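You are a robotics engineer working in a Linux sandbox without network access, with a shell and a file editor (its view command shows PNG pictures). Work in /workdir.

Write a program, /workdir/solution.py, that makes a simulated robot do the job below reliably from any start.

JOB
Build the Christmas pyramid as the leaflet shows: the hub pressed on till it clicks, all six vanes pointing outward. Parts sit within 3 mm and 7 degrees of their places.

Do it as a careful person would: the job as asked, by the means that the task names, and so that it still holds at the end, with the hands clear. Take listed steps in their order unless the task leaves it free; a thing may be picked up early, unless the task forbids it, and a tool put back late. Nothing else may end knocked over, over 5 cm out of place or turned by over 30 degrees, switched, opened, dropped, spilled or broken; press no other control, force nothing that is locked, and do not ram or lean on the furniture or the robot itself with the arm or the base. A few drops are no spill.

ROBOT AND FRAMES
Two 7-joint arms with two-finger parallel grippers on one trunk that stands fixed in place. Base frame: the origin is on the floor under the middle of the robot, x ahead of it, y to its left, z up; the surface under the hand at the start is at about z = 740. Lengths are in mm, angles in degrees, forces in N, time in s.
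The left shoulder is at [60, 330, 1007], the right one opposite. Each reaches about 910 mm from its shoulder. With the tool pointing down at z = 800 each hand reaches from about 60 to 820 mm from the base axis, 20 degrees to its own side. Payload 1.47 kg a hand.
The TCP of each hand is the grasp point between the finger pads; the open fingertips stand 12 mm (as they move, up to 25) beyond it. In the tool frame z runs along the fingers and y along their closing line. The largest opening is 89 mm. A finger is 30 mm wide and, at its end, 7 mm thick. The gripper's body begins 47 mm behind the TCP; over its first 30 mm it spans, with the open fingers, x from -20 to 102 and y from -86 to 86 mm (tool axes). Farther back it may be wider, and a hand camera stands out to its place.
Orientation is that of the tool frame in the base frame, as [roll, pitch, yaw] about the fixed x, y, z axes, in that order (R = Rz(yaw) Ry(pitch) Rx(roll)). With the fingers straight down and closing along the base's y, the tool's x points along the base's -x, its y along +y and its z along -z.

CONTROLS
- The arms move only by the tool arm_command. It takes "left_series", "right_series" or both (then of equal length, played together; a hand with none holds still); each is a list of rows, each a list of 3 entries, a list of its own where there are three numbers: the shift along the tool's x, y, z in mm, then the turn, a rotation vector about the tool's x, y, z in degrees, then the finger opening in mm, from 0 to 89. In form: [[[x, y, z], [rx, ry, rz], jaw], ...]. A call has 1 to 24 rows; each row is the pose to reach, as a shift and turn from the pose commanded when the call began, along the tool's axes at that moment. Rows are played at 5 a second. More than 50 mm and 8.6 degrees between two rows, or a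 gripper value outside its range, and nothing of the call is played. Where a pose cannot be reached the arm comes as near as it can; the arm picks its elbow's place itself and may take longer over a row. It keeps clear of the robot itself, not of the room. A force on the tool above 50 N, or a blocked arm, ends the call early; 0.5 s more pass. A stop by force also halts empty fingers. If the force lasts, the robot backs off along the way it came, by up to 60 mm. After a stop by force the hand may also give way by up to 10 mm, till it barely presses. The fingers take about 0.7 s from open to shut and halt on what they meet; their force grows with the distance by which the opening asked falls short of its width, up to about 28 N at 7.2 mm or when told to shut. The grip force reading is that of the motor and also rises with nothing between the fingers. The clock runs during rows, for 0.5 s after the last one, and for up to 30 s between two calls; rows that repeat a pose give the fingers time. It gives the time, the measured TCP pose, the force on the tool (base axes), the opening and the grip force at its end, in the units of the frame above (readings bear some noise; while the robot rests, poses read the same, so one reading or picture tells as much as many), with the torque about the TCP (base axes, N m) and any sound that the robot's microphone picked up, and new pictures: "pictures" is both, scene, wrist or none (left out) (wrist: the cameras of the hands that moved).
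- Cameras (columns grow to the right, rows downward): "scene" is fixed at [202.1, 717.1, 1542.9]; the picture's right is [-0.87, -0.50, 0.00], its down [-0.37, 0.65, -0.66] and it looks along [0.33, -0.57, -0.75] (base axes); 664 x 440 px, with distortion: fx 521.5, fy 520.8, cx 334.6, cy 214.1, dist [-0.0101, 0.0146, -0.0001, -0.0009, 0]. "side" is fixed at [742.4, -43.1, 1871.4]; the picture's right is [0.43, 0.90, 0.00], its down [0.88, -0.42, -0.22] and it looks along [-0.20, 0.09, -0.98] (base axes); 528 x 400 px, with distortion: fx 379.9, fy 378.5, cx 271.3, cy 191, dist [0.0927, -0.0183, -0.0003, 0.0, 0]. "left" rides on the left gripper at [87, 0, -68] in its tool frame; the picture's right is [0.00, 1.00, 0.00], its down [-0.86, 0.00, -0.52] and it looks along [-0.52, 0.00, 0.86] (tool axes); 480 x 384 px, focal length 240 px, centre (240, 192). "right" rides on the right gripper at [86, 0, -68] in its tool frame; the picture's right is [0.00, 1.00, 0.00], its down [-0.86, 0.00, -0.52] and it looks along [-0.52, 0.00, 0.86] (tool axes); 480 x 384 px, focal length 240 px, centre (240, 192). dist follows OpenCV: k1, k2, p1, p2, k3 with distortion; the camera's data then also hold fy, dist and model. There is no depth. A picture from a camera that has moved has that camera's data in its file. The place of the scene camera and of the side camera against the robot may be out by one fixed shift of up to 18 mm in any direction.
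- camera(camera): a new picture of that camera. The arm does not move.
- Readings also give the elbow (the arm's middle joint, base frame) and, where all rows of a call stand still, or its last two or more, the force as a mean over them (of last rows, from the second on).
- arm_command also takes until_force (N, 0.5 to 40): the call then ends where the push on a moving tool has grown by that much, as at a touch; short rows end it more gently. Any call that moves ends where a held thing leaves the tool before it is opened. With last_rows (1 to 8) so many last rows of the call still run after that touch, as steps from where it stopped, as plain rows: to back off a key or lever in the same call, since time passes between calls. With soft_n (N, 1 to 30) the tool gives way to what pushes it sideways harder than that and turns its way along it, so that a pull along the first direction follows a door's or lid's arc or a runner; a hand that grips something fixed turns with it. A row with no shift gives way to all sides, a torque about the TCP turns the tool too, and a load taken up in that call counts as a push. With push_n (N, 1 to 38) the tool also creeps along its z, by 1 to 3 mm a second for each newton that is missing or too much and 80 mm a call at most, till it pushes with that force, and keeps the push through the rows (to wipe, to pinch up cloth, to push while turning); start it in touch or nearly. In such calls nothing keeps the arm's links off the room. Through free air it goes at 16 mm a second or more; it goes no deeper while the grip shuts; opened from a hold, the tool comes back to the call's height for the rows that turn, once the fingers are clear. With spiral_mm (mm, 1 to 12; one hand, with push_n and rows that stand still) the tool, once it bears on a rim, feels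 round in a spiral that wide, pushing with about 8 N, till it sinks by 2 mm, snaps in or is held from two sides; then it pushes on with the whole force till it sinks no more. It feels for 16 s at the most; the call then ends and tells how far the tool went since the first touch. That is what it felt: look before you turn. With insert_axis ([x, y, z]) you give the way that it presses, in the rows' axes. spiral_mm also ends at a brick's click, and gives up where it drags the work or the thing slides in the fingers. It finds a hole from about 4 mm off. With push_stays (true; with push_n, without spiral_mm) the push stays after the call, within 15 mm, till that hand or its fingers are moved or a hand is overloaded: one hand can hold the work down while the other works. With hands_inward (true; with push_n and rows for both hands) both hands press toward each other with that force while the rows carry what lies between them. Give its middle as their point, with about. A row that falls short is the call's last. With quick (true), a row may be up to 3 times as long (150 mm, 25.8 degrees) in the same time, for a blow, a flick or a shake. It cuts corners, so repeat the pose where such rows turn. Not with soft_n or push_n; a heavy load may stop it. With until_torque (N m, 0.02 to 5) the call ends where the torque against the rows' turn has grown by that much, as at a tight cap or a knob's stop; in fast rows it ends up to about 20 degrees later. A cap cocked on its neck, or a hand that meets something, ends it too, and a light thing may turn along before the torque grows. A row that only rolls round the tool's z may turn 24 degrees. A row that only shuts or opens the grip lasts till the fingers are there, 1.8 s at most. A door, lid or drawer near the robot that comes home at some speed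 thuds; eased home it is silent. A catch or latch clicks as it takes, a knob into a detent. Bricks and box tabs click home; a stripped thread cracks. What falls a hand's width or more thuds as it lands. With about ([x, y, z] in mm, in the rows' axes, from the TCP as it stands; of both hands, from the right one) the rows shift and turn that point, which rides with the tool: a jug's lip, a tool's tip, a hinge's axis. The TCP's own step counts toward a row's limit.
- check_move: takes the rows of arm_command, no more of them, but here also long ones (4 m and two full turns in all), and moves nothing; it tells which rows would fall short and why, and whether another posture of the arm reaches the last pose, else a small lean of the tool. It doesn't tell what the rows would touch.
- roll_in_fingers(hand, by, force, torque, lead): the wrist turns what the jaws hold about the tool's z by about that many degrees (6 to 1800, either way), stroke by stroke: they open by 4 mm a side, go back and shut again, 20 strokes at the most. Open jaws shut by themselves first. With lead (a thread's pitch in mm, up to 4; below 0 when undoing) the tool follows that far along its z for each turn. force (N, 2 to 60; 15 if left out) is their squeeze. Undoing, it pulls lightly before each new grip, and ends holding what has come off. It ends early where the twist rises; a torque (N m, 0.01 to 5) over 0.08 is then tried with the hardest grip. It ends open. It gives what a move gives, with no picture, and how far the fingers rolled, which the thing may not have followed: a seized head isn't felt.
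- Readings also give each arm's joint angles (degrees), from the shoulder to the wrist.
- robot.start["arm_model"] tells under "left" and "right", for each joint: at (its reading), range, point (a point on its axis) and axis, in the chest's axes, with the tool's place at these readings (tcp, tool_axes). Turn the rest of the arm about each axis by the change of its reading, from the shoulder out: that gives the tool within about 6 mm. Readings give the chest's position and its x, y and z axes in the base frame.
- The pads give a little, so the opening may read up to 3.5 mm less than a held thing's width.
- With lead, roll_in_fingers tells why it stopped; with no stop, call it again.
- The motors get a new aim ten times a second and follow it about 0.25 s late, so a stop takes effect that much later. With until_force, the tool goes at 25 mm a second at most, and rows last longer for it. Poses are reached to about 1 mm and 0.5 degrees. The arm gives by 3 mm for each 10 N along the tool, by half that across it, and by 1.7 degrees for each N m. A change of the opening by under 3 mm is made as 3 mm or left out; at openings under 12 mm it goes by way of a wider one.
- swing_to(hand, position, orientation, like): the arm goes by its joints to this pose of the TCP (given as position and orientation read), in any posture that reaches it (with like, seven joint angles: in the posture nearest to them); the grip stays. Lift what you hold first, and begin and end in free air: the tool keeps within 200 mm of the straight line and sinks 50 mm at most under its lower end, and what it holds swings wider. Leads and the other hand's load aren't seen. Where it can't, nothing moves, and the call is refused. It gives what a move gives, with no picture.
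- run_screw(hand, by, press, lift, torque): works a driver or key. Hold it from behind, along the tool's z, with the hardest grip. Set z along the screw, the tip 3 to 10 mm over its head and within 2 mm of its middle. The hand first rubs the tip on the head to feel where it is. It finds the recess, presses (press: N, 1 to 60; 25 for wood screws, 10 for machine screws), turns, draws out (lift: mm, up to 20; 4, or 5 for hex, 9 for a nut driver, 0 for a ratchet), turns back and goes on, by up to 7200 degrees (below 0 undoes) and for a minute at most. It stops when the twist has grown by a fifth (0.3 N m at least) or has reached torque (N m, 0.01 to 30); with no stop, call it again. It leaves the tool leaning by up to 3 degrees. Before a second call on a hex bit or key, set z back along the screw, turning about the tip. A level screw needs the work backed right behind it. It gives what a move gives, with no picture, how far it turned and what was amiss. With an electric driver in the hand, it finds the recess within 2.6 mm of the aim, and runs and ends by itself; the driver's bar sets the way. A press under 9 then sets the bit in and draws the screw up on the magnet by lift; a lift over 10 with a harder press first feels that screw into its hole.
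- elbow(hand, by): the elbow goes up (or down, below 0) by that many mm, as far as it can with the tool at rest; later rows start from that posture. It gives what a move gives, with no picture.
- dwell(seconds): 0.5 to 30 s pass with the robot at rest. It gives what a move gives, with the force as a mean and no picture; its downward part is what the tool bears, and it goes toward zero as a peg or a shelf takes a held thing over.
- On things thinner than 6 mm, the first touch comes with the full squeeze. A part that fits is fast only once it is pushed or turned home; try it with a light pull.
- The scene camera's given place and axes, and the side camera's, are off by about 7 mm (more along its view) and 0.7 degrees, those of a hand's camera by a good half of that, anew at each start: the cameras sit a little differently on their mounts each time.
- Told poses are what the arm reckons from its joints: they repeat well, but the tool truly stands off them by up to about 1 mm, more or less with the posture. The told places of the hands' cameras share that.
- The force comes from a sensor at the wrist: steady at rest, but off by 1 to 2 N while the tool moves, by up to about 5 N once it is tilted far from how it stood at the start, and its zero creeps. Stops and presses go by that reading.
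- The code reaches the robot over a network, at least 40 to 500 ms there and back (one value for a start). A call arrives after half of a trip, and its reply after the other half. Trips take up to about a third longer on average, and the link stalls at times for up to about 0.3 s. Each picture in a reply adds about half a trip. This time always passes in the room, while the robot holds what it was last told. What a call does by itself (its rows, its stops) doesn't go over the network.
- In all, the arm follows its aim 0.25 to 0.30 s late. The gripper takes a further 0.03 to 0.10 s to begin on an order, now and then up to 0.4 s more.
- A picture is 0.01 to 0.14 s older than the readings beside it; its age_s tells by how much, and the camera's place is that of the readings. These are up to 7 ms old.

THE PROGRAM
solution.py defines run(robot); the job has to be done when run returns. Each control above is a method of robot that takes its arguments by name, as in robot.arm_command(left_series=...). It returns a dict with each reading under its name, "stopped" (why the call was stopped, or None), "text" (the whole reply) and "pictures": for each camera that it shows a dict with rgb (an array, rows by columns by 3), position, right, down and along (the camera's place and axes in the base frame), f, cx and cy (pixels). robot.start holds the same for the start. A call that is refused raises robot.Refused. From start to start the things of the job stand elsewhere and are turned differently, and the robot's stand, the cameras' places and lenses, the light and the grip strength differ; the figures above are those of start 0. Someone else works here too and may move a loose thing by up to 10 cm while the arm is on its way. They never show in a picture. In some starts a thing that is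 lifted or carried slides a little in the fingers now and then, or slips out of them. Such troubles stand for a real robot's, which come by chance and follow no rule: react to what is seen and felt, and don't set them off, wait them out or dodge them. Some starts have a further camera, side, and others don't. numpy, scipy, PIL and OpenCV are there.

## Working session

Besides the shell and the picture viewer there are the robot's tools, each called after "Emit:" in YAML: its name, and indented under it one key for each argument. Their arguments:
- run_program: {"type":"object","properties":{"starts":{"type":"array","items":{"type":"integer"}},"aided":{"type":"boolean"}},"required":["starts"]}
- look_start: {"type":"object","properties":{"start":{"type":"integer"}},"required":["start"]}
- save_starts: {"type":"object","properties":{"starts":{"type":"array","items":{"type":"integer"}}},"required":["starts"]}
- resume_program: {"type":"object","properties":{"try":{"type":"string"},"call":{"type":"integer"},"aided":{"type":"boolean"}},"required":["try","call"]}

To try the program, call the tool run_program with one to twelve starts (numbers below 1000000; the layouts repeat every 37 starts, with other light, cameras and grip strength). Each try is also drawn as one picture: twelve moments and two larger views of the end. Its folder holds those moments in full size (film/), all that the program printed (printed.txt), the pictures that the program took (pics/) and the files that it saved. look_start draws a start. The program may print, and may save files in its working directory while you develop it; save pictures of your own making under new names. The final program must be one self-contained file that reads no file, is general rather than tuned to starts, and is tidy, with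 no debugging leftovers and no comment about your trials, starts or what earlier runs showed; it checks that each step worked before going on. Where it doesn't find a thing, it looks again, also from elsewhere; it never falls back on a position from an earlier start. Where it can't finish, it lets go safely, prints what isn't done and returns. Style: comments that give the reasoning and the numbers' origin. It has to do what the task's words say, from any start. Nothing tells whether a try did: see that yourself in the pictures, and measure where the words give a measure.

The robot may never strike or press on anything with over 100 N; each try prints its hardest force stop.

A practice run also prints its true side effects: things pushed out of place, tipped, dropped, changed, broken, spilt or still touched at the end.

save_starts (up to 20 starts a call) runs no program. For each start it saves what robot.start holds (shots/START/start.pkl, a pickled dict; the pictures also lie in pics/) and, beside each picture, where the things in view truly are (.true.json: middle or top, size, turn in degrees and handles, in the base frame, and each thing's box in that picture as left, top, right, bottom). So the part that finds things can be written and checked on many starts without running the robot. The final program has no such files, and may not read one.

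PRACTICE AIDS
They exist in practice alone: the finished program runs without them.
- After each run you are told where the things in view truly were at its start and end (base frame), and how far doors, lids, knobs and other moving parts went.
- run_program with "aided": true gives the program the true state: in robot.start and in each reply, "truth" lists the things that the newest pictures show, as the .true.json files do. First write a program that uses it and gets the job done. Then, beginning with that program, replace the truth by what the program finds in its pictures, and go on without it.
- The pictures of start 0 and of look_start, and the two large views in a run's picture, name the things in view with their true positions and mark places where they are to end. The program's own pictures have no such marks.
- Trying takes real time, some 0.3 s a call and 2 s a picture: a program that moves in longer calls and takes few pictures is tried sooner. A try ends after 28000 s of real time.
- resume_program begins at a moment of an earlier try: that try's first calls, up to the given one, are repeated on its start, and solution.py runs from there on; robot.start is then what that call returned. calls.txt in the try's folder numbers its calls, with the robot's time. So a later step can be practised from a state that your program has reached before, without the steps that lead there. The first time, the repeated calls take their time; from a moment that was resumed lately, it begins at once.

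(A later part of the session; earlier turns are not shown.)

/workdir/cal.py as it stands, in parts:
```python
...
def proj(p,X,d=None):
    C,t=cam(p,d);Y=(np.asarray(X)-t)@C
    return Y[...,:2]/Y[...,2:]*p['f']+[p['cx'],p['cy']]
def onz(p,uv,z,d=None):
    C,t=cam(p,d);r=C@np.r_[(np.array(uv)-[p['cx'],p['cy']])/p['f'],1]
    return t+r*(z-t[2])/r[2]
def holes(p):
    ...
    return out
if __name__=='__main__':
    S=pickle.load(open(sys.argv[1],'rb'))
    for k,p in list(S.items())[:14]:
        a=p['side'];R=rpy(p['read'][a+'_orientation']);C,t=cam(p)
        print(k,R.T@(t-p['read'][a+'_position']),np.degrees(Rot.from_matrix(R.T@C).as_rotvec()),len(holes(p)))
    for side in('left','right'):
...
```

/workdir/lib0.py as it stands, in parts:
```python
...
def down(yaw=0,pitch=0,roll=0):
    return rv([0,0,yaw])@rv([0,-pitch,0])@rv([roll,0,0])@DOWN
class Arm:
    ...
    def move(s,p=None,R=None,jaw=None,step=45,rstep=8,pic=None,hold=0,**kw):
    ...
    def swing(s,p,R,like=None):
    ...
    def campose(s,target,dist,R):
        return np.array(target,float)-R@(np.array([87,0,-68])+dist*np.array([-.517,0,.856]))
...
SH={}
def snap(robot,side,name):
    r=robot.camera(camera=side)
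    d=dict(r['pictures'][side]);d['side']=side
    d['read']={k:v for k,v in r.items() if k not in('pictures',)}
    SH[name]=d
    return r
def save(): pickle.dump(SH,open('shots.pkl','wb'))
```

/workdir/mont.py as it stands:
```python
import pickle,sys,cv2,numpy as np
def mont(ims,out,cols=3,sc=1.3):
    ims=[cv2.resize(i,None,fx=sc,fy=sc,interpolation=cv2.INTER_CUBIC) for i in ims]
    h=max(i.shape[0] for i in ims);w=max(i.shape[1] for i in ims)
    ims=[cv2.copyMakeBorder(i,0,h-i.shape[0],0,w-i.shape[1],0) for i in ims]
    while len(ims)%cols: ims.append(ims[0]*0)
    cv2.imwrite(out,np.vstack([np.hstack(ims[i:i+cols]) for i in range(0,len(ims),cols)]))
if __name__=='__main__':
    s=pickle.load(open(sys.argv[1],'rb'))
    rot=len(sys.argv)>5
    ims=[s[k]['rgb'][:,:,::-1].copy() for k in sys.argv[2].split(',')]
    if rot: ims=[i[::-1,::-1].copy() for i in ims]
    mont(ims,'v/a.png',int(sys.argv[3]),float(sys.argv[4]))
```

```bash
cd /workdir; sed -i "s/R=rpy(p\['read'\]\[a+'_orientation'\])/R=p['arms'][a][1]/; s/t-p\['read'\]\[a+'_position'\]/t-p['arms'][a][0]/" cal.py; python3 -c "
import pickle
S=pickle.load(open('runs/004_start0/shots.pkl','rb'));print(S['calleft0']['read'])"; python3 cal.py runs/004_start0/shots.pkl
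```

```text
{'stopped': None, 'text': 'taken', 'taken': '', 'truth': [{'name': 'pyramid base', 'centre': [608.0, 77.0, 760.0], 'size': [190.0, 180.0, 40.0], 'yaw': -94.0, 'tilt': 0, 'foot_top_z': [740.0, 780.0]}, {'name': 'platter spindle', 'centre': [617.0, 450.0, 833.0], 'size': [96.0, 96.0, 186.0], 'yaw': -9.0, 'tilt': 0, 'foot_top_z': [740.0, 926.0]}, {'name': 'little fir', 'centre': [476.0, 123.0, 770.0], 'size': [23.0, 23.0, 60.0], 'yaw': 63.0, 'tilt': 0, 'foot_top_z': [740.0, 800.0]}, {'name': 'little fir', 'centre': [627.0, 206.0, 751.0], 'size': [23.0, 23.0, 60.0], 'yaw': 178.0, 'tilt': 94, 'foot_top_z': [733.0, 768.0]}, {'name': 'little fir', 'centre': [432.0, 195.0, 770.0], 'size': [23.0, 23.0, 60.0], 'yaw': -3.0, 'tilt': 0, 'foot_top_z': [740.0, 800.0]}, {'name': 'turned post', 'centre': [527.0, 342.0, 822.0], 'size': [21.0, 21.0, 154.0], 'yaw': -94.0, 'tilt': 0, 'foot_top_z': [745.0, 899.0]}, {'name': 'turned post', 'centre': [523.0, 282.0, 822.0], 'size': [21.0, 21.0, 154.0], 'yaw': -94.0, 'tilt': 0, 'foot_top_z': [745.0, 899.0]}, {'name': 'red bridge bar', 'centre': [423.0, 50.0, 748.0], 'size': [180.0, 28.0, 16.0], 'yaw': -90.0, 'tilt': 0, 'foot_top_z': [740.0, 756.0]}, {'name': 'red candle', 'centre': [422.0, 410.0, 781.0], 'size': [14.0, 14.0, 72.0], 'yaw': -94.0, 'tilt': 0, 'foot_top_z': [745.0, 817.0]}, {'name': 'red candle', 'centre': [418.0, 350.0, 781.0], 'size': [14.0, 14.0, 72.0], 'yaw': -94.0, 'tilt': 0, 'foot_top_z': [745.0, 817.0]}, {'name': 'red candle', 'centre': [413.0, 290.0, 781.0], 'size': [14.0, 14.0, 72.0], 'yaw': -94.0, 'tilt': 0, 'foot_top_z': [745.0, 817.0]}, {'name': 'red candle', 'centre': [477.0, 406.0, 781.0], 'size': [14.0, 14.0, 72.0], 'yaw': -94.0, 'tilt': 0, 'foot_top_z': [745.0, 817.0]}, {'name': 'wooden vane', 'centre': [426.0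, -116.0, 749.0], 'size': [82.0, 29.0, 48.0], 'yaw': 72.0, 'tilt': 86, 'foot_top_z': [729.0, 770.0]}, {'name': 'wooden vane', 'centre': [368.0, -41.0, 749.0], 'size': [82.0, 29.0, 48.0], 'yaw': 84.0, 'tilt': 86, 'foot_top_z': [729.0, 770.0]}, {'name': 'wooden vane', 'centre': [635.0, -110.0, 760.0], 'size': [82.0, 29.0, 48.0], 'yaw': -129.0, 'tilt': 42, 'foot_top_z': [732.0, 788.0]}, {'name': 'wooden vane', 'centre': [585.0, -360.0, 760.0], 'size': [82.0, 29.0, 48.0], 'yaw': 28.0, 'tilt': 42, 'foot_top_z': [732.0, 788.0]}]}
calleft0 [ 86.09  -0.54 -68.16] [-24.38 -24.48  87.53] 4
calleft1 [ 85.93  -0.37 -67.86] [-24.4  -24.43  87.53] 3
calleft2 [ 85.92   0.26 -67.64] [-24.48 -24.47  87.58] 5
calleft3 [ 86.1   -0.88 -68.35] [-24.31 -24.42  87.59] 6
calleft4 [ 85.79  -0.68 -67.75] [-24.33 -24.39  87.62] 4
calleft5 [ 85.59   0.81 -68.17] [-24.41 -24.57  87.69] 6
calleft6 [ 85.63  -0.34 -68.2 ] [-24.3  -24.46  87.55] 8
calleft7 [ 86.2   -0.48 -68.24] [-24.34 -24.44  87.61] 3
jawleft60 [ 85.88  -0.18 -67.82] [-24.36 -24.49  87.64] 2
jawleft30 [ 85.88  -0.18 -67.82] [-24.36 -24.49  87.64] 3
jawleft0 [ 85.88  -0.18 -67.82] [-24.36 -24.49  87.64] 3
calright0 [ 87.82   0.1  -67.27] [-24.4  -24.44  87.58] 4
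calright1 [ 87.55   0.25 -68.17] [-24.38 -24.47  87.59] 2
calright2 [ 86.88   0.79 -67.99] [-24.34 -24.36  87.63] 6
left [ 1.92 -1.95  1.58 -0.1  -0.29 -0.14] +- [0.41 0.4  0.86 0.09 0.09 0.19] rms 0.2556015869522379 32
[[603.71   2.89 764.48   8.  ]
 [608.41  76.58 764.26   7.  ]
 [613.22 150.17 763.77   8.  ]
 [423.9   48.55 756.42   3.  ]
 [424.11 -25.7  756.24   3.  ]
 [424.17 122.63 756.04   3.  ]]
calleft0 3 [0.01 0.02] [0.07 0.07]
calleft1 3 [-0.14 -0.  ] [0.08 0.06]
calleft2 5 [0.05 0.12] [0.12 0.1 ]
calleft3 4 [ 0.02 -0.39] [0.09 0.05]
calleft4 3 [0.08 0.38] [0.06 0.07]
calleft5 6 [-0.27 -0.4 ] [0.31 0.24]
calleft6 5 [0.04 0.16] [0.14 0.19]
calleft7 3 [0.18 0.26] [0.04 0.12]
right [-0.63 -0.07 -2.88 -0.09  0.11  0.2 ] +- [0.45 0.42 0.89 0.08 0.1  0.18] rms 0.20404287206742006 32
[[601.9    3.98 764.01   8.  ]
 [606.69  77.34 763.79   6.  ]
 [611.5  150.8  763.71   8.  ]
 [423.25  49.81 755.69   4.  ]
 [423.   123.43 755.48   3.  ]
 [467.28 284.62 759.55   3.  ]]
calright0 3 [-0.14  0.14] [0.1  0.04]
calright1 2 [ 0.04 -0.06] [0.06 0.03]
calright2 6 [-0.16 -0.09] [0.12 0.09]
calright3 4 [-0.03  0.05] [0.1 0.1]
calright4 4 [-0.07  0.21] [0.23 0.07]
calright5 5 [0.2  0.23] [0.02 0.19]
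calright6 5 [-0.05 -0.15] [0.08 0.17]
calright7 3 [ 0.29 -0.45] [0.16 0.03]
```

```bash
cd /workdir; cat > kin0.py <<'E'
class Kin:
    def __init__(s,robot,side):
        m=robot.start['arm_model'][side];o=np.array(robot.start['chest position'])
        s.at=np.array(m['at']);s.rng=np.array(m['range']);s.pt=np.array(m['point'])+o
        s.ax=np.array(m['axis']);s.ax/=np.linalg.norm(s.ax,axis=1)[:,None]
        s.p0=np.array(m['tcp'])+o;s.R0=np.array(m['tool_axes']).T
        s.K=np.array([np.cross(np.eye(3),a) for a in s.ax])
    def fk(s,q):
        q=np.atleast_2d(q);n=len(q);R=np.tile(np.eye(3),(n,1,1));t=np.zeros((n,3));P=[];A=[]
        for j in range(7):
            P.append(R@s.pt[j]+t);A.append(R@s.ax[j])
            a=np.radians(q[:,j]-s.at[j])[:,None,None]
            R=R@(np.eye(3)+np.sin(a)*s.K[j]+(1-np.cos(a))*(s.K[j]@s.K[j]));t=P[-1]-R@s.pt[j]
        return R@s.p0+t,R@s.R0,np.stack(P,1),np.stack(A,1)
    def ik(s,p,R,cur):
        rng=np.random.default_rng(0)
        q=np.array([[0,10,0,100,0,70,0]]*16,float)+rng.normal(size=(16,7))*[30,10,20,10,20,10,100];q[0]=cur
        for it in range(60):
            tp,tR,P,A=s.fk(q)
            e=np.c_[(p-tp)/300,Rot.from_matrix(R@tR.transpose(0,2,1)).as_rotvec()]
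            J=np.concatenate([np.cross(A,tp[:,None]-P)/300,A],2).transpose(0,2,1)
            Ji=J.transpose(0,2,1)@np.linalg.inv(J@J.transpose(0,2,1)+1e-3*np.eye(6))
            z=-np.radians(q*[0,0,.2,0,.05,0,.03])*(it<45)
            dq=(Ji@(e-(J@z[...,None])[...,0])[...,None])[...,0]+z
            dq=np.degrees(dq);dq/=np.maximum(1,np.abs(dq).max(1)/25)[:,None]
            q=np.clip(q+dq,s.rng[:,0]+10,s.rng[:,1]-10)
        ok=np.linalg.norm(e,axis=1)<2e-3
        if not ok.any(): return None
        c=np.abs(q[:,2])+np.abs(q[:,4])*.5+np.abs(q[:,0])*.3+np.abs(q-cur).sum(1)*.1+1e5*~ok
        return q[c.argmin()]
E
cat lib0.py kin0.py > solution.py; cat >> solution.py <<'E'
def run(robot):
    L=Arm(robot,'left');Rr=Arm(robot,'right')
    for a in(L,Rr): a.k=Kin(robot,a.side)
    def S(a,name):
        r=snap(robot,a.side,name); SH[name]['arms']={b.side:(b.p.copy(),b.R.copy(),b.w,b.q) for b in(L,Rr)}; return r
    def go(a,p,R,up=0):
        q=a.k.ik(np.array(p,float),R,np.array(a.q))
        if q is None: print('noik',p);return False
        if up:
            if a.cp[2]<up: a.move([a.cp[0],a.cp[1],up])
            q=a.k.ik(np.array([p[0],p[1],max(up,p[2])],float),R,np.array(a.q))
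            if q is None or not a.swing([p[0],p[1],max(up,p[2])],R,q): return False
            if p[2]<up: a.move(p,hold=1)
            return True
        t=a.last['t'];q0=np.array(a.q)
        ok=a.swing(p,R,q)
        print('   want',q,'dq',np.abs(q-q0).max(),'dt',a.last['t']-t,'fkerr',a.k.fk(a.q)[0][0]-a.p)
        return ok
    def look(a,name,t,d,R,up=0):
        if go(a,a.campose(t,d,R),R,up): S(a,name)
    # start 9: base at 485,157
    B=[470,100,762]
    for a,o in((L,Rr),(Rr,L)):
        sg=1 if a is L else -1
        go(o,[300,-sg*520,1050],down(-sg*60))
        for k,(yaw,pit,roll,d) in enumerate([(0,-10,0,300),(0,25,0,330),(-40,0,0,300),(-80,-10,0,290),(-120,-20,0,290),(-170,-25,0,290),(60,-10,0,290),(110,-20,0,290),(0,-10,-25,300),(0,-10,25,320),(0,0,0,400),(0,-10,0,230)]):
            look(a,f'cal{a.side}{k}',B if a is L else [450,20,762],d,down(yaw*sg,pit,roll*sg),up=0 if k else 1000)
        go(a,[560,sg*330,1000],down(0,-10)) if a is Rr else go(a,[480,-60,1000],down(0,-10))
        for j in(89,70,50,30,14,0):
            a.move(jaw=j,hold=3);S(a,f'jaw{a.side}{j}')
        a.move(jaw=89,hold=2)
    look(Rr,'leaf0',[750,0,880],420,down(0,25))
    look(Rr,'leaf1',[750,0,880],420,down(40,25))
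    look(Rr,'leaf2',[750,0,880],480,down(65,35))
    for k,(yaw,pit) in enumerate([(0,-20),(0,15),(60,5),(120,0),(-60,0),(-120,0),(180,-10)]):
        look(Rr,f'va{k}',[434,-298,749],150,down(yaw,pit),up=900)
    for k,(yaw,pit) in enumerate([(0,-20),(0,15),(70,15),(-70,10)]):
        look(Rr,f'hub{k}',[350,-65,765],150,down(yaw,pit),up=900)
    save()
E
```

```text
(no output)
```

Emit:
run_program:
  starts: [9,46]

```text
start 9: the program ran to its end; ended at 146 s after 112 calls; force stops 0; side effects: none; picture: runs/005_start9/film.png
truly, at the start (base frame, mm): pyramid base middle [485.0, 157.0, 760.0], turned -7.0 degrees; platter spindle middle [583.0, 531.0, 833.0], turned -68.0 degrees; little fir middle [352.0, 454.0, 770.0], turned -156.0 degrees; little fir middle [352.0, 346.0, 770.0], turned -116.0 degrees; little fir middle [654.0, 212.0, 770.0], turned -59.0 degrees; turned post middle [546.0, 410.0, 822.0], turned -81.0 degrees; turned post middle [556.0, 351.0, 822.0], turned -81.0 degrees; red bridge bar middle [330.0, 128.0, 748.0], turned 79.0 degrees; red candle middle [428.0, 452.0, 781.0], turned -81.0 degrees; red candle middle [438.0, 392.0, 781.0], turned -81.0 degrees; red candle middle [447.0, 333.0, 781.0], turned -81.0 degrees; red candle middle [482.0, 460.0, 781.0], turned -81.0 degrees; wooden vane middle [690.0, 100.0, 749.0], turned 85.0 degrees; wooden vane middle [379.0, -215.0, 749.0], turned 149.0 degrees; wooden vane middle [479.0, -97.0, 760.0], turned -33.0 degrees; wooden vane middle [434.0, -298.0, 749.0], turned 76.0 degrees
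truly, at the end (base frame, mm): pyramid base middle [485.0, 157.0, 760.0], turned -7.0 degrees; platter spindle middle [583.0, 531.0, 833.0], turned -68.0 degrees; little fir middle [352.0, 454.0, 770.0], turned -156.0 degrees; little fir middle [352.0, 346.0, 770.0], turned -116.0 degrees; little fir middle [654.0, 212.0, 770.0], turned -59.0 degrees; turned post middle [546.0, 410.0, 822.0], turned -81.0 degrees; turned post middle [556.0, 351.0, 822.0], turned -81.0 degrees; red bridge bar middle [330.0, 128.0, 748.0], turned 79.0 degrees; red candle middle [428.0, 452.0, 781.0], turned -81.0 degrees; red candle middle [438.0, 392.0, 781.0], turned -81.0 degrees; red candle middle [447.0, 333.0, 781.0], turned -81.0 degrees; red candle middle [482.0, 460.0, 781.0], turned -81.0 degrees; wooden vane middle [690.0, 100.0, 749.0], turned 85.0 degrees; wooden vane middle [379.0, -215.0, 749.0], turned 149.0 degrees; wooden vane middle [479.0, -97.0, 760.0], turned -33.0 degrees; wooden vane middle [434.0, -298.0, 749.0], turned 76.0 degrees
1] 0.18 67.7 [53.0, 45.9, 4.1, 50.5, -9.4, 109.8, -127.0] None []
   want [  52.79   45.7     4.31   50.79   -9.48  109.64 -126.83] dq 84.22731388961796 dt 2.9000000000000057 fkerr [-0.33  0.46 -0.02]
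swing right [ 330.   20. 1036.] [ 0.5 -0.3  0.5] 0.1 69.9 [50.1, -7.2, 2.0, 113.4, 0.3, 73.8, -128.1] None []
   want [  53.77   -7.16   -1.37  113.35   -0.17   73.79 -127.54] dq 62.85426700085935 dt 2.200000000000003 fkerr [-0.26 -0.25 -0.53]
swing right [441.  20. 894.] [ 0.35 -0.1  -0.26] 0.1 71.4 [33.7, 19.0, 7.0, 103.9, 4.7, 65.0, -141.7] None []
   want [  35.09   18.89    5.47  103.84    5.18   65.07 -142.12] dq 26.089348628810644 dt 1.5 fkerr [-0.57 -0.1  -0.61]
noik [560, -330, 1000]
swing right [ 509.    0. 1089.] [ 0.35  0.   -0.61] 0.0 85.9 [36.5, 0.3, 5.6, 103.8, -19.5, 58.3, -130.1] None []
   want [  42.07    0.28    0.08  103.73  -19.44   58.44 -130.17] dq 24.140474503708308 dt 2.1000000000000085 fkerr [ 0.22 -0.3   0.09]
swing right [ 565. -155. 1089.] [0.43 0.31 0.09] 0.14 93.1 [14.3, -6.6, 1.2, 112.5, 13.2, 51.8, 149.4] None []
   want [ 13.91  -6.67   1.58 112.52  13.1   51.87 149.44] dq 279.54354477051504 dt 7.199999999999989 fkerr [-0.07 -0.02 -0.3 ]
swing right [ 611. -298. 1068.] [ 0.01 -0.01 -0.23] 0.3 95.2 [-9.3, 4.9, 0.2, 102.1, 36.8, 67.3, 92.9] None []
   want [ -9.03   4.69  -0.01 102.38  36.82  66.96  92.92] dq 56.48353300208478 dt 2.1000000000000085 fkerr [ 0.07 -0.    0.1 ]
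noik [ 463.54 -298.    802.53]
noik [ 427.5  -298.    809.79]
swing right [ 436. -294.  900.] [-0.57  0.21 -0.1 ] 0.24 97.0 [-1.0, -14.6, 4.4, 144.7, 7.3, 47.3, 118.2] None []
swing right [ 429. -290.  900.] [0.43 0.02 0.2 ] 0.28 101.7 [5.1, -13.8, 1.0, 143.1, 0.7, 50.5, 65.6] None []
swing right [ 439. -306.  900.] [0.38 0.08 0.3 ] 0.14 109.0 [9.6, -12.1, -5.9, 141.4, -1.6, 50.7, -115.0] None []
swing right [ 429. -306.  900.] [-0.17  0.38  0.1 ] 0.14 113.8 [3.4, -14.0, 0.3, 143.4, 0.2, 50.7, -56.5] None []
swing right [ 414. -298.  900.] [-0.31 -0.2   0.5 ] 0.22 118.6 [5.0, -24.3, 0.7, 155.2, -1.3, 38.9, 6.5] None []
swing right [380. -65. 900.] [-0.04 -0.1  -0.1 ] 0.34 125.4 [28.1, 6.7, 6.1, 119.0, 10.7, 71.1, -150.9] None []
swing right [343. -65. 900.] [0.1 0.2 0.6] 0.2 129.2 [49.3, -16.8, -2.0, 149.1, -18.4, 39.0, -119.2] None []
swing right [348. -71. 900.] [-0.38 -0.69 -0.4 ] 0.0 137.5 [33.9, -18.8, 5.5, 151.8, 16.4, 35.0, 136.9] None []
swing right [350. -64. 900.] [-0.2  -0.01  0.  ] 0.3 144.5 [47.5, -6.3, -0.4, 135.0, -10.8, 56.3, -56.9] None []

start 46: the program ran to its end; ended at 154 s after 114 calls; force stops 0; side effects: none; picture: runs/005_start46/film.png
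truly, at the start (base frame, mm): pyramid base middle [485.0, 157.0, 760.0], turned -7.0 degrees; platter spindle middle [583.0, 531.0, 833.0], turned -68.0 degrees; little fir middle [352.0, 454.0, 770.0], turned -156.0 degrees; little fir middle [352.0, 346.0, 770.0], turned -116.0 degrees; little fir middle [654.0, 212.0, 770.0], turned -59.0 degrees; turned post middle [546.0, 410.0, 822.0], turned -81.0 degrees; turned post middle [556.0, 351.0, 822.0], turned -81.0 degrees; red bridge bar middle [330.0, 128.0, 748.0], turned 79.0 degrees; red candle middle [428.0, 452.0, 781.0], turned -81.0 degrees; red candle middle [438.0, 392.0, 781.0], turned -81.0 degrees; red candle middle [447.0, 333.0, 781.0], turned -81.0 degrees; red candle middle [482.0, 460.0, 781.0], turned -81.0 degrees; wooden vane middle [690.0, 100.0, 749.0], turned 85.0 degrees; wooden vane middle [379.0, -215.0, 749.0], turned 149.0 degrees; wooden vane middle [479.0, -97.0, 760.0], turned -33.0 degrees; wooden vane middle [434.0, -298.0, 749.0], turned 76.0 degrees
truly, at the end (base frame, mm): pyramid base middle [485.0, 157.0, 760.0], turned -7.0 degrees; platter spindle middle [583.0, 531.0, 833.0], turned -68.0 degrees; little fir middle [352.0, 454.0, 770.0], turned -156.0 degrees; little fir middle [352.0, 346.0, 770.0], turned -116.0 degrees; little fir middle [654.0, 212.0, 770.0], turned -59.0 degrees; turned post middle [546.0, 410.0, 822.0], turned -81.0 degrees; turned post middle [556.0, 351.0, 822.0], turned -81.0 degrees; red bridge bar middle [330.0, 128.0, 748.0], turned 79.0 degrees; red candle middle [428.0, 452.0, 781.0], turned -81.0 degrees; red candle middle [438.0, 392.0, 781.0], turned -81.0 degrees; red candle middle [447.0, 333.0, 781.0], turned -81.0 degrees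; wooden vane middle [690.0, 100.0, 749.0], turned 85.0 degrees; wooden vane middle [379.0, -215.0, 749.0], turned 149.0 degrees; wooden vane middle [479.0, -97.0, 760.0], turned -33.0 degrees; wooden vane middle [434.0, -298.0, 749.0], turned 76.0 degrees; wooden vane middle [812.0, -266.0, 749.0], turned -18.0 degrees
 [53.4, 45.9, 3.3, 50.4, -9.1, 109.9, -127.2] None []
   want [  52.82   45.76    4.3    50.7    -9.48  109.69 -126.82] dq 83.82017276713476 dt 2.8000000000000114 fkerr [-0.02 -0.28  0.45]
swing right [ 330.   20. 1036.] [-0.1 -0.1  0.7] 0.3 76.2 [50.3, -7.4, 1.9, 113.5, 0.3, 73.6, -127.7] None []
   want [  53.79   -7.12   -1.36  113.33   -0.18   73.79 -127.52] dq 62.93192861324297 dt 2.299999999999997 fkerr [-0.01  0.05  0.45]
swing right [441.  20. 894.] [-0.55  0.7   0.54] 0.2 78.5 [34.0, 18.9, 6.8, 103.8, 4.8, 65.1, -141.9] None []
   want [  35.11   18.92    5.47  103.81    5.17   65.08 -142.1 ] dq 26.31879884180806 dt 2.299999999999997 fkerr [-0.07  0.04  0.1 ]
noik [560, -330, 1000]
swing right [ 509.    0. 1089.] [ 0.15 -0.4  -0.31] 0.22 93.5 [36.8, 0.1, 5.3, 104.0, -19.4, 58.1, -130.2] None []
   want [  42.1     0.31    0.08  103.7   -19.45   58.45 -130.14] dq 24.24827666084806 dt 1.4000000000000057 fkerr [-0.11  0.06  0.49]
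swing right [ 565. -155. 1089.] [ 0.43 -0.39 -0.21] 0.1 100.0 [14.4, -6.6, 1.1, 112.5, 12.9, 51.8, 149.5] None []
   want [ 13.94  -6.65   1.58 112.5   13.09  51.87 149.47] dq 279.67448583618744 dt 6.5 fkerr [ 0.08 -0.29 -0.05]
swing right [ 611. -298. 1068.] [ 0.01 -0.01 -0.33] 0.28 102.1 [-9.4, 4.8, 0.4, 102.2, 36.8, 67.1, 93.1] None []
   want [ -9.01   4.71  -0.01 102.37  36.81  66.96  92.94] dq 56.55956793362168 dt 2.0999999999999943 fkerr [0.2  0.32 0.72]
noik [ 463.54 -298.    802.53]
noik [ 427.5  -298.    809.79]
swing right [ 436. -294.  900.] [ 0.13 -0.19 -0.4 ] 0.15 104.1 [-0.7, -14.3, 4.0, 144.4, 7.0, 47.4, 118.5] None []
swing right [ 429. -290.  900.] [0.33 0.02 0.1 ] 0.17 108.8 [5.4, -13.6, 0.8, 142.9, 0.3, 50.9, 66.1] None []
swing right [ 439. -306.  900.] [ 0.27 -0.02 -0.4 ] 0.22 116.1 [8.2, -12.2, -4.5, 141.7, -1.2, 50.3, -115.4] None []
swing right [ 429. -306.  900.] [-0.07  0.18 -0.3 ] 0.22 121.0 [5.5, -14.1, -1.6, 143.5, -0.7, 50.4, -55.8] None []
swing right [ 414. -298.  900.] [-0.21 -0.6   0.5 ] 0.22 126.0 [5.3, -23.9, 0.2, 154.8, -1.5, 39.5, 6.6] None []
swing right [380. -65. 900.] [-0.04  0.3   0.4 ] 0.14 132.8 [27.0, 7.0, 7.1, 118.7, 10.8, 71.5, -150.8] None []
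swing right [343. -65. 900.] [-0.5 -0.2  0.1] 0.2 136.8 [49.8, -16.9, -2.4, 149.3, -18.9, 38.8, -118.9] None []
swing right [348. -71. 900.] [-0.48  0.01 -0.1 ] 0.32 145.2 [32.3, -19.0, 7.4, 152.0, 17.3, 34.8, 136.4] None []
swing right [350. -64. 900.] [-0.2  -0.11 -0.3 ] 0.22 152.3 [49.1, -6.2, -2.1, 134.8, -10.7, 56.5, -56.7] None []
```

```bash
cd /workdir; cat $(ls -d runs/* | tail -1)/printed.txt | sed 's/\["left joints.*//; s/\["right joints.*//' | cut -c1-200 | head -40; grep -c . $(ls -d runs/* | tail -1)/printed.txt; grep -E "noik|REF|STOP" $(ls -d runs/* | tail -1)/printed.txt
```

```text
swing right [ 300 -520 1050] [-0.4 -0.3 -0.1] 0.24 1.9 [-19.7, -35.4, -14.0, 133.8, -8.0, 80.8, -150.0] None []
   want [ -21.9   -35.02  -12.26  133.81   -7.09   80.66 -150.83] dq 51.09580260306788 dt 1.9 fkerr [0.08 0.08 0.27]
swing left [ 436.  100. 1000.] [ 0.18  0.1  -0.5 ] 0.32 3.7 [31.6, 0.6, -2.6, 109.5, 4.7, 78.9, -152.2] None []
swing left [304. 100. 921.] [ 0.22  0.   -0.25] 0.21 6.6 [53.6, -34.5, -0.9, 161.1, -31.1, 42.1, -106.0] None []
   want [  53.83  -34.63   -1.16  161.24  -31.27   42.01 -105.77] dq 47.23385746452708 dt 1.8999999999999995 fkerr [ 0.11 -0.02  0.46]
noik [417.83 143.77 950.8 ]
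swing left [465. 130. 950.] [0.33 0.19 0.27] 0.21 12.2 [27.8, 2.6, 2.1, 115.8, -8.2, 68.5, 133.3] None []
   want [ 29.94   2.38  -0.01 116.07  -8.25  68.2  133.45] dq 239.45343380984946 dt 5.6 fkerr [-0.21 -0.12 -0.43]
swing left [469.  98. 953.] [0.46 0.07 0.11] 0.15 13.7 [31.6, 2.8, 6.8, 117.2, -22.4, 64.8, 109.0] None []
   want [ 38.23   2.86   0.1  117.11 -21.98  64.75 108.63] dq 24.667293634952358 dt 1.5 fkerr [-0.4   0.56 -0.09]
swing left [451.  97. 952.] [-0.25  0.52 -0.35] 0.27 15.6 [31.7, -12.1, 5.0, 138.7, -27.7, 38.9, 66.0] None []
   want [ 32.62 -11.96   4.06 138.51 -27.76  39.1   66.27] dq 42.732524374165834 dt 1.9000000000000004 fkerr [-0.2  -0.5   0.33]
swing left [455.  73. 950.] [0.24 0.27 0.57] 0.21 19.7 [35.7, 1.4, -7.1, 118.5, 11.6, 61.0, -96.9] None []
   want [ 28.52   1.34   0.2  118.59  11.46  60.79 -96.95] dq 162.94784518279272 dt 4.1 fkerr [-0.27  0.35 -0.69]
swing left [469. 102. 953.] [ 0.16  0.44 -0.49] 0.1 21.4 [25.8, -8.2, -1.7, 133.3, 21.1, 42.5, -60.0] None []
   want [ 26.06  -8.14  -1.87 133.11  20.79  42.7  -59.65] dq 37.252846801911495 dt 1.6999999999999993 fkerr [-0.06  0.12  0.09]
noik [432.65 179.79 942.34]
swing left [425.  13. 959.] [ 0.24  0.13 -0.01] 0.24 23.9 [40.4, 23.7, 7.5, 86.1, -12.7, 95.3, -132.7] None []
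   want [  43.15   23.85    4.01   85.84  -11.57   95.35 -133.56] dq 73.55967548237197 dt 2.5 fkerr [-0.32 -0.05  0.45]
swing left [ 350.  100. 1036.] [-0.2  0.3  0.3] 0.22 25.9 [44.3, -21.3, -5.0, 126.6, -1.9, 74.6, -139.6] None []
   want [  45.47  -21.22   -5.98  126.46   -2.25   74.65 -139.51] dq 44.91622845826523 dt 2.0 fkerr [-0.14  0.11 -0.49]
swing left [461. 100. 894.] [ 0.15 -0.4   0.14] 0.23 27.5 [24.5, 9.8, 3.5, 115.9, 4.5, 63.1, -154.2] None []
   want [  24.68    9.84    3.22  115.95    4.6    63.14 -154.5 ] dq 31.14297558468196 dt 1.6000000000000014 fkerr [ 0.12 -0.31  0.55]
swing left [ 480  -60 1000] [ 0.  -0.4 -0.4] 0.26 29.3 [33.5, 27.1, 9.4, 74.5, 2.3, 86.1, -137.9] None []
   want [  36.03   26.89    5.76   74.61    3.99   86.14 -139.19] dq 41.29020774205938 dt 1.8000000000000007 fkerr [ 0.11 -0.08  0.68]
swing left [ 300  520 1050] [-1.3  0.2  0.1] 0.36 43.6 [-19.5, -35.4, -14.3, 133.7, -8.0, 81.0, -150.0] None []
   want [ -21.85  -35.06  -12.28  133.83   -7.11   80.67 -150.78] dq 62.05760431388549 dt 2.1000000000000014 fkerr [0.38 0.36 0.24]
swing right [ 416.   20. 1000.] [ 1.18 -1.    1.  ] 0.32 46.3 [36.2, 10.9, 5.7, 96.9, 5.6, 80.1, -139.4] None []
swing right [284.  20. 921.] [ 0.12 -0.3   0.25] 0.15 50.1 [64.5, -13.0, 1.9, 142.8, -32.7, 44.4, -91.1] None []
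   want [ 66.42 -12.86   0.12 142.71 -33.36  44.75 -90.53] dq 49.27489358464115 dt 2.0 fkerr [-0.01  0.48  0.35]
noik [397.83 -23.77 950.8 ]
swing right [445. -10. 950.] [0.33 0.11 0.67] 0.31 55.6 [46.0, 13.0, -4.0, 102.3, -5.3, 72.9, 144.2] None []
   want [ 45.04  12.74  -2.88 102.7   -5.74  72.57 144.29] dq 235.39006543962182 dt 5.5 fkerr [-0.07  0.34 -0.37]
swing right [449.  22. 953.] [-0.24  0.33  0.01] 0.36 57.2 [53.6, 16.3, -4.0, 99.2, -18.6, 72.7, 116.4] None []
   want [ 53.26  16.02  -3.71  99.56 -18.68  72.31 116.59] dq 27.60871423650076 dt 1.6000000000000014 fkerr [-0.01 -0.02 -0.25]
swing right [431.  23. 952.] [-0.05  0.08  0.75] 0.14 58.9 [51.5, 1.4, -0.5, 122.7, -30.3, 47.3, 80.1] None []
   want [ 50.83   1.38   0.03 122.86 -30.23  47.14  80.02] dq 36.37735710881648 dt 1.6999999999999957 fkerr [-0.21  0.85  0.18]
swing right [435.  47. 950.] [0.14 0.13 0.47] 0.22 63.0 [34.6, 11.0, 7.3, 107.1, 9.9, 60.2, -83.0] None []
   want [ 39.19  10.97   2.37 107.1   10.77  60.35 -83.71] dq 163.80602966909635 dt 4.100000000000001 fkerr [-0.25  0.5   0.25]
swing right [449.  18. 953.] [ 0.46 -0.44 -0.49] 0.22 64.8 [34.0, 0.2, 4.7, 125.0, 16.5, 38.8, -42.6] None []
66
noik [417.83 143.77 950.8 ]
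noik [432.65 179.79 942.34]
noik [397.83 -23.77 950.8 ]
noik [412.65 -59.79 942.34]
noik [560, -330, 1000]
noik [ 463.54 -298.    802.53]
noik [ 427.5  -298.    809.79]
```

```bash
cd /workdir; cat > cal2.py <<'E'
from cal import *
def toolcam(p,mode):
    a=p['side']
    if mode=='cam': return p
    q=dict(p);t,R=p['arms'][a][:2]
    C=R@np.array([[0,1,0],[-.856,0,-.517],[-.517,0,.856]]).T
    if mode=='tool': q.update(right=C[:,0],down=C[:,1],along=C[:,2])
    q['position']=t+R@[87,0,-68]
    return q
def ba(S,side,mode,verbose=False):
    obs=[];pts=[]
    names=[k for k in S if S[k]['side']==side and not k.startswith('jaw')]
    V={k:toolcam(S[k],mode) for k in names}
    for k in names:
        if 'h' not in S[k]: S[k]['h']=holes(S[k])
        for uv in S[k]['h']:
            X=onz(S[k],uv,760)
            if np.linalg.norm(X-S[k]['position'])>480: continue
            j=[i for i,q in enumerate(pts) if np.linalg.norm(q-X)<9]
            if not j: pts.append(X);j=[len(pts)-1]
            obs.append((k,j[0],np.array(uv)))
    cnt=np.bincount([o[1] for o in obs]);keep=[i for i in range(len(pts)) if cnt[i]>=4]
    obs=[(k,keep.index(j),uv) for k,j,uv in obs if j in keep];P=np.array(pts)[keep]
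    def res(x):
        X=x[6:].reshape(-1,3)
        return np.concatenate([proj(V[k],X[j],x[:6])-.5-uv for k,j,uv in obs]+[x[:3]/30,x[3:6]/3])
    r=least_squares(res,np.r_[np.zeros(6),P.ravel()],loss='cauchy',f_scale=.5)
    cov=np.linalg.inv(r.jac.T@r.jac)*.3**2
    print(side,mode,r.x[:6],'+-',np.sqrt(np.diag(cov))[:6],'mad',np.median(np.abs(r.fun)).round(3),len(obs))
    if verbose: print(np.c_[r.x[6:].reshape(-1,3),cnt[keep]].T)
    return r.x[:6]
if __name__=='__main__':
  for run in sys.argv[1:]:
    S=pickle.load(open(f'runs/{run}/shots.pkl','rb'))
    for side in('left','right'):
        for mode in('cam','tool','toolpos'): ba(S,side,mode,mode=='tool')
        print(np.array([S[k]['arms'][side][1].T@(S[k]['position']-S[k]['arms'][side][0]) for k in S if k.startswith('cal'+side)]).T)
E
python3 cal2.py 005_start9 005_start46
```

```text
left cam [ 5.2   4.65  1.    0.02  0.01 -0.63] +- [0.52 0.62 1.22 0.11 0.09 0.24] mad 0.037 28
left tool [ 4.8   4.7  -0.51 -0.04  0.02  0.2 ] +- [0.54 0.68 1.32 0.11 0.1  0.24] mad 0.061 28
[[315.31 329.69 344.03 411.74 559.44]
 [ 55.93 128.8  201.78 165.53 147.33]
 [755.49 755.66 755.88 763.66 763.57]
 [  5.     6.     6.     6.     5.  ]]
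left toolpos [ 6.16  4.7   0.05 -0.04 -0.19  0.04] +- [0.52 0.58 1.13 0.1  0.09 0.23] mad 0.043 28
[[ 87.23  87.31  86.64  86.21  86.37  86.9   86.31  87.63  87.38  87.73]
 [  0.1   -0.25  -0.5   -0.91  -0.08   0.97   0.94   0.18  -0.09   0.58]
 [-67.75 -68.64 -67.88 -68.12 -68.44 -67.94 -68.4  -67.92 -67.95 -67.62]]
right cam [  0.84   3.55 -11.55  -0.02  -0.01   0.14] +- [0.21 0.28 0.31 0.05 0.04 0.05] mad 0.102 65
right tool [ 0.64  3.94 -9.35 -0.02  0.01  0.22] +- [0.22 0.28 0.3  0.05 0.04 0.05] mad 0.121 65
[[316.4  330.12 343.78 381.19 411.46 494.19 346.14 393.21 357.87 484.97 558.54]
 [ 55.42 128.14 200.85 -51.09 165.27 -66.8  -71.98 -71.4  -51.26 156.25 148.01]
 [755.84 755.99 756.03 764.48 764.08 759.18 763.93 764.4  764.27 764.92 764.25]
 [  8.     7.     7.     4.     9.     4.     5.     4.     4.     6.     7.  ]]
right toolpos [ 0.84  3.47 -9.33 -0.07 -0.02  0.17] +- [0.22 0.29 0.3  0.05 0.04 0.05] mad 0.107 65
[[ 84.83  84.77  84.71  85.7   86.69  85.25  86.8   84.62  84.5   84.65]
 [  0.48   0.23  -0.93  -1.11  -0.33   1.25   0.98   0.21   0.32   0.17]
 [-66.48 -65.59 -66.2  -66.29 -65.07 -66.15 -66.42 -66.57 -66.4  -66.  ]]
left cam [-0.07 -0.39  3.41  0.32 -0.29 -0.09] +- [0.41 0.41 1.01 0.07 0.08 0.21] mad 0.074 53
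left tool [-0.55  0.61  5.23  0.42 -0.19 -0.26] +- [0.4  0.41 0.98 0.07 0.08 0.21] mad 0.073 53
[[316.78 330.54 344.24 411.6  484.74 558.08]
 [ 55.7  128.13 200.63 165.01 156.4  147.95]
 [756.1  756.19 756.26 764.29 764.19 764.12]
 [  9.     9.     9.    10.     7.     9.  ]]
left toolpos [ 0.26 -0.19  3.58  0.28 -0.36  0.08] +- [0.41 0.41 1.   0.07 0.08 0.2 ] mad 0.072 53
[[ 85.91  85.94  86.81  86.85  87.07  85.7   86.16  86.34  85.98  86.19]
 [  0.33   0.25   0.38   0.34   0.28  -0.29  -0.68   0.24  -0.11   0.22]
 [-68.25 -67.56 -67.86 -67.79 -67.84 -68.   -67.93 -67.93 -67.95 -67.91]]
right cam [ 2.3  -2.34  0.54  0.21 -0.18  0.21] +- [0.21 0.21 0.21 0.04 0.04 0.04] mad 0.088 81
right tool [ 2.1  -2.44  0.74  0.13 -0.13  0.21] +- [0.24 0.23 0.25 0.04 0.04 0.04] mad 0.128 81
[[ 316.52  330.28  343.95  411.46  485.08  492.71  493.54  558.31  357.67  346.11  558.16  622.32]
 [  55.24  127.96  200.68  165.14  156.61 -196.8   -66.68  -66.79  -51.47  -71.94  148.03 -197.48]
 [ 755.64  755.72  755.79  763.97  763.65  759.72  759.88  759.64  763.89  763.68  764.13  759.4 ]
 [  13.     10.      8.     10.      6.      4.      5.      4.      5.      8.      4.      4.  ]]
right toolpos [ 2.31 -2.2   1.08  0.2  -0.18  0.2 ] +- [0.21 0.21 0.22 0.04 0.04 0.03] mad 0.088 81
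[[ 87.02  86.88  87.56  87.51  86.83  85.86  86.29  86.19  86.97  86.78  86.74]
 [ -0.65  -0.57   0.03  -0.14   0.94   0.69  -0.76  -0.    -0.71  -0.87  -0.74]
 [-67.69 -67.85 -67.85 -67.23 -67.69 -67.65 -67.7  -68.13 -67.11 -67.56 -67.46]]
```

```bash
cd /workdir; cat > fing.py <<'E'
from cal2 import *
from mont import mont
def load(run):
    S=pickle.load(open(f'runs/{run}/shots.pkl','rb'));D={};CT={}
    for side in('left','right'):
        d=D[side]=ba(S,side,'cam')
        Ts=[];Cs=[]
        for k,p in S.items():
            if p['side']!=side: continue
            p['d']=d
            if k.startswith('cal'):
                C,t=cam(p,d);tp,R=p['arms'][side][:2];Ts.append(R.T@(t-tp));Cs.append(R.T@C)
        CT[side]=(Rot.from_matrix(Cs).mean().as_matrix(),np.mean(Ts,0))
    return S,CT
if __name__=='__main__':
    out={r:load(r) for r in('005_start9','005_start46','004_start0')}
    pickle.dump(out,open('calib.pkl','wb'))
    for r,(S,CT) in out.items():
        for s,(C,t) in CT.items(): print(r,s,t,np.degrees(Rot.from_matrix(C).as_rotvec()))
    S,CT=out['005_start46']
    ims=[S[k]['rgb'][170:,:,::-1] for k in('jawright89','jawright50','jawright14')]
    ims=[(255*(i/255)**.6).astype(np.uint8) for i in ims]
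    mont(ims[:2],'v/a.png',1,3.5)
E
python3 fing.py | tail -6
```

```text
005_start9 left [ 82.47   5.29 -69.62] [-24.24 -24.42  86.95]
005_start9 right [ 88.19   0.96 -77.84] [-24.49 -24.39  87.66]
005_start46 left [ 84.86   0.02 -64.79] [-23.89 -24.38  87.57]
005_start46 right [ 88.5    2.05 -65.95] [-24.18 -24.31  87.86]
004_start0 left [ 87.42   0.97 -65.99] [-24.44 -24.69  87.63]
004_start0 right [ 89.1   -0.35 -69.93] [-24.59 -24.49  87.71]
```

View /workdir/v/a.png

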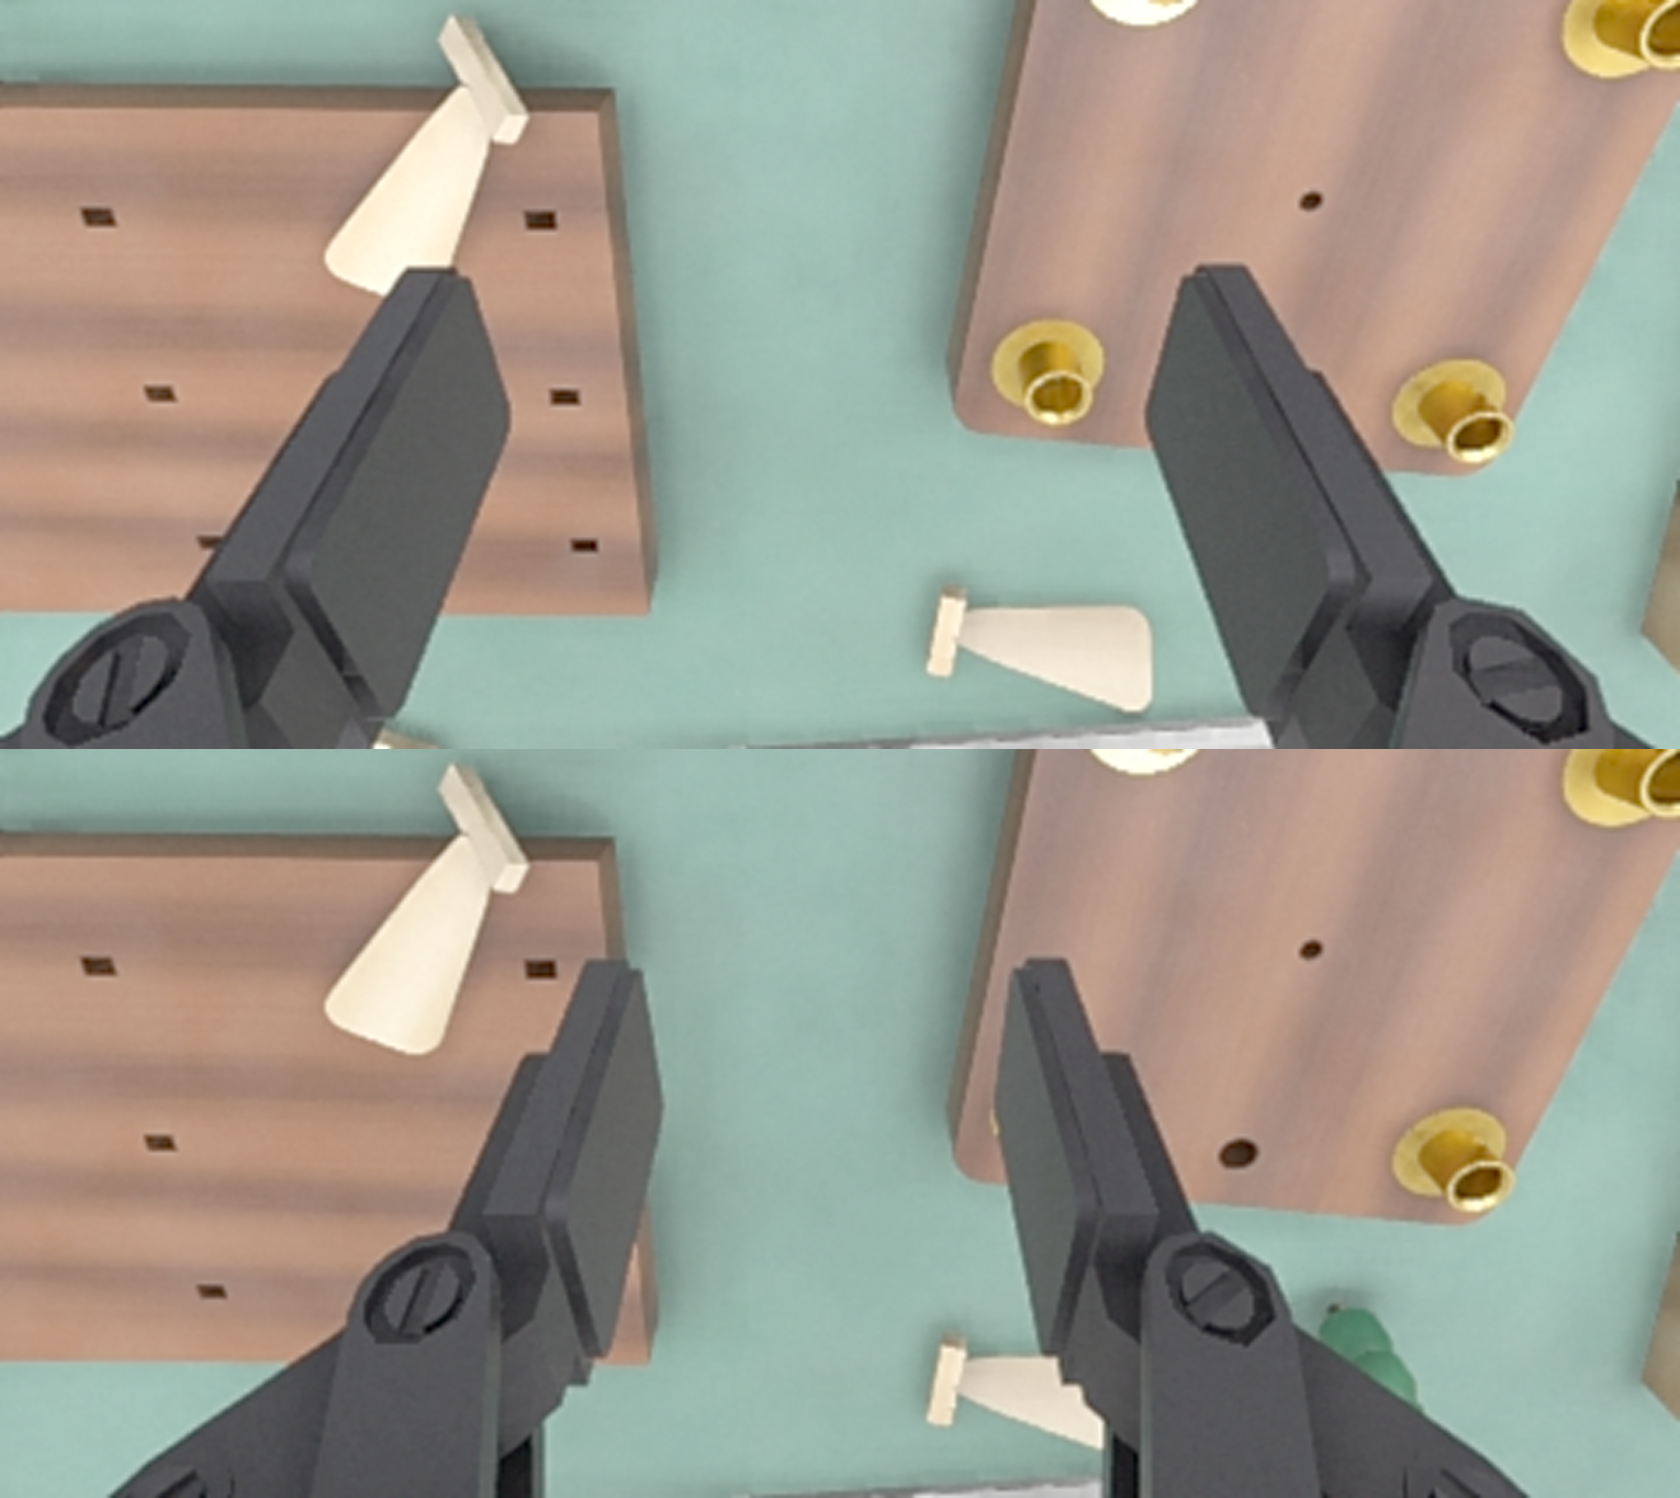

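```bash
cd /workdir; cat > rect.py <<'E'
from cal2 import *
from mont import mont
CAL=pickle.load(open('calib.pkl','rb'))
def rect(p,O,U,V,ur,vr,sc=6,grid=10,gam=.75):
    u=np.arange(ur[0],ur[1],1/sc);v=np.arange(vr[1],vr[0],-1/sc)
    X=np.array(O,float)+u[None,:,None]*np.array(U,float)+v[:,None,None]*np.array(V,float)
    uv=(proj(p,X,p['d'])-.5).astype(np.float32)
    im=cv2.remap(p['rgb'][:,:,::-1],uv[...,0],uv[...,1],cv2.INTER_CUBIC)
    im=(255*(im/255)**gam).astype(np.uint8);o=im.copy()
    for a in range(int(np.ceil(ur[0]/grid))*grid,int(ur[1]),grid):
        x=int(round((a-ur[0])*sc));cv2.line(o,(x,0),(x,len(v)),(255,0,0),1);cv2.putText(im,str(a),(x+1,10),0,.35,(0,0,0))
    for a in range(int(np.ceil(vr[0]/grid))*grid,int(vr[1]),grid):
        y=int(round((vr[1]-a)*sc));cv2.line(o,(0,y),(len(u),y),(255,0,0),1);cv2.putText(im,str(a),(0,y-2),0,.35,(0,0,0))
    return cv2.addWeighted(im,.75,o,.25,0)
def hcat(ims,out):
    h=max(i.shape[0] for i in ims)
    cv2.imwrite(out,np.hstack([cv2.copyMakeBorder(i,0,h-i.shape[0],0,4,0) for i in ims]))
S3=pickle.load(open('runs/003_start0/shots.pkl','rb'))
S0=CAL['004_start0'][0]
for k,p in S3.items(): p['d']=S0['calright0' if k[0] in 'hvd' else 'calleft0']['d']
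if __name__=='__main__':
    ims=[]
    for n,z0,h,w in(('candle',803-745,80,15),('post',872-745,160,18),('spindle',900-740,190,52)):
        p=S0[n+'_side2'];t=p['arms']['left'][0]
        ims.append(rect(p,t-[0,0,z0],[1,0,0],[0,0,1],(-w,w),(-5,h),sc=6))
    ims.append(rect(S3['board'],[617,450,740],[.15,-1,0],[0,0,1],(-20,20),(-5,190)))
    ims.append(rect(S3['spin'],[617,450,740],[-.6,-.8,0],[0,0,1],(-20,20),(-5,190)))
    ims.append(rect(S3['firl'],[627,236,753],[1,0,0],[0,-1,-.07],(-18,18),(-5,66),sc=12,grid=5))
    hcat(ims,'v/a.png')
E
python3 rect.py
```

```text
(no output)
```

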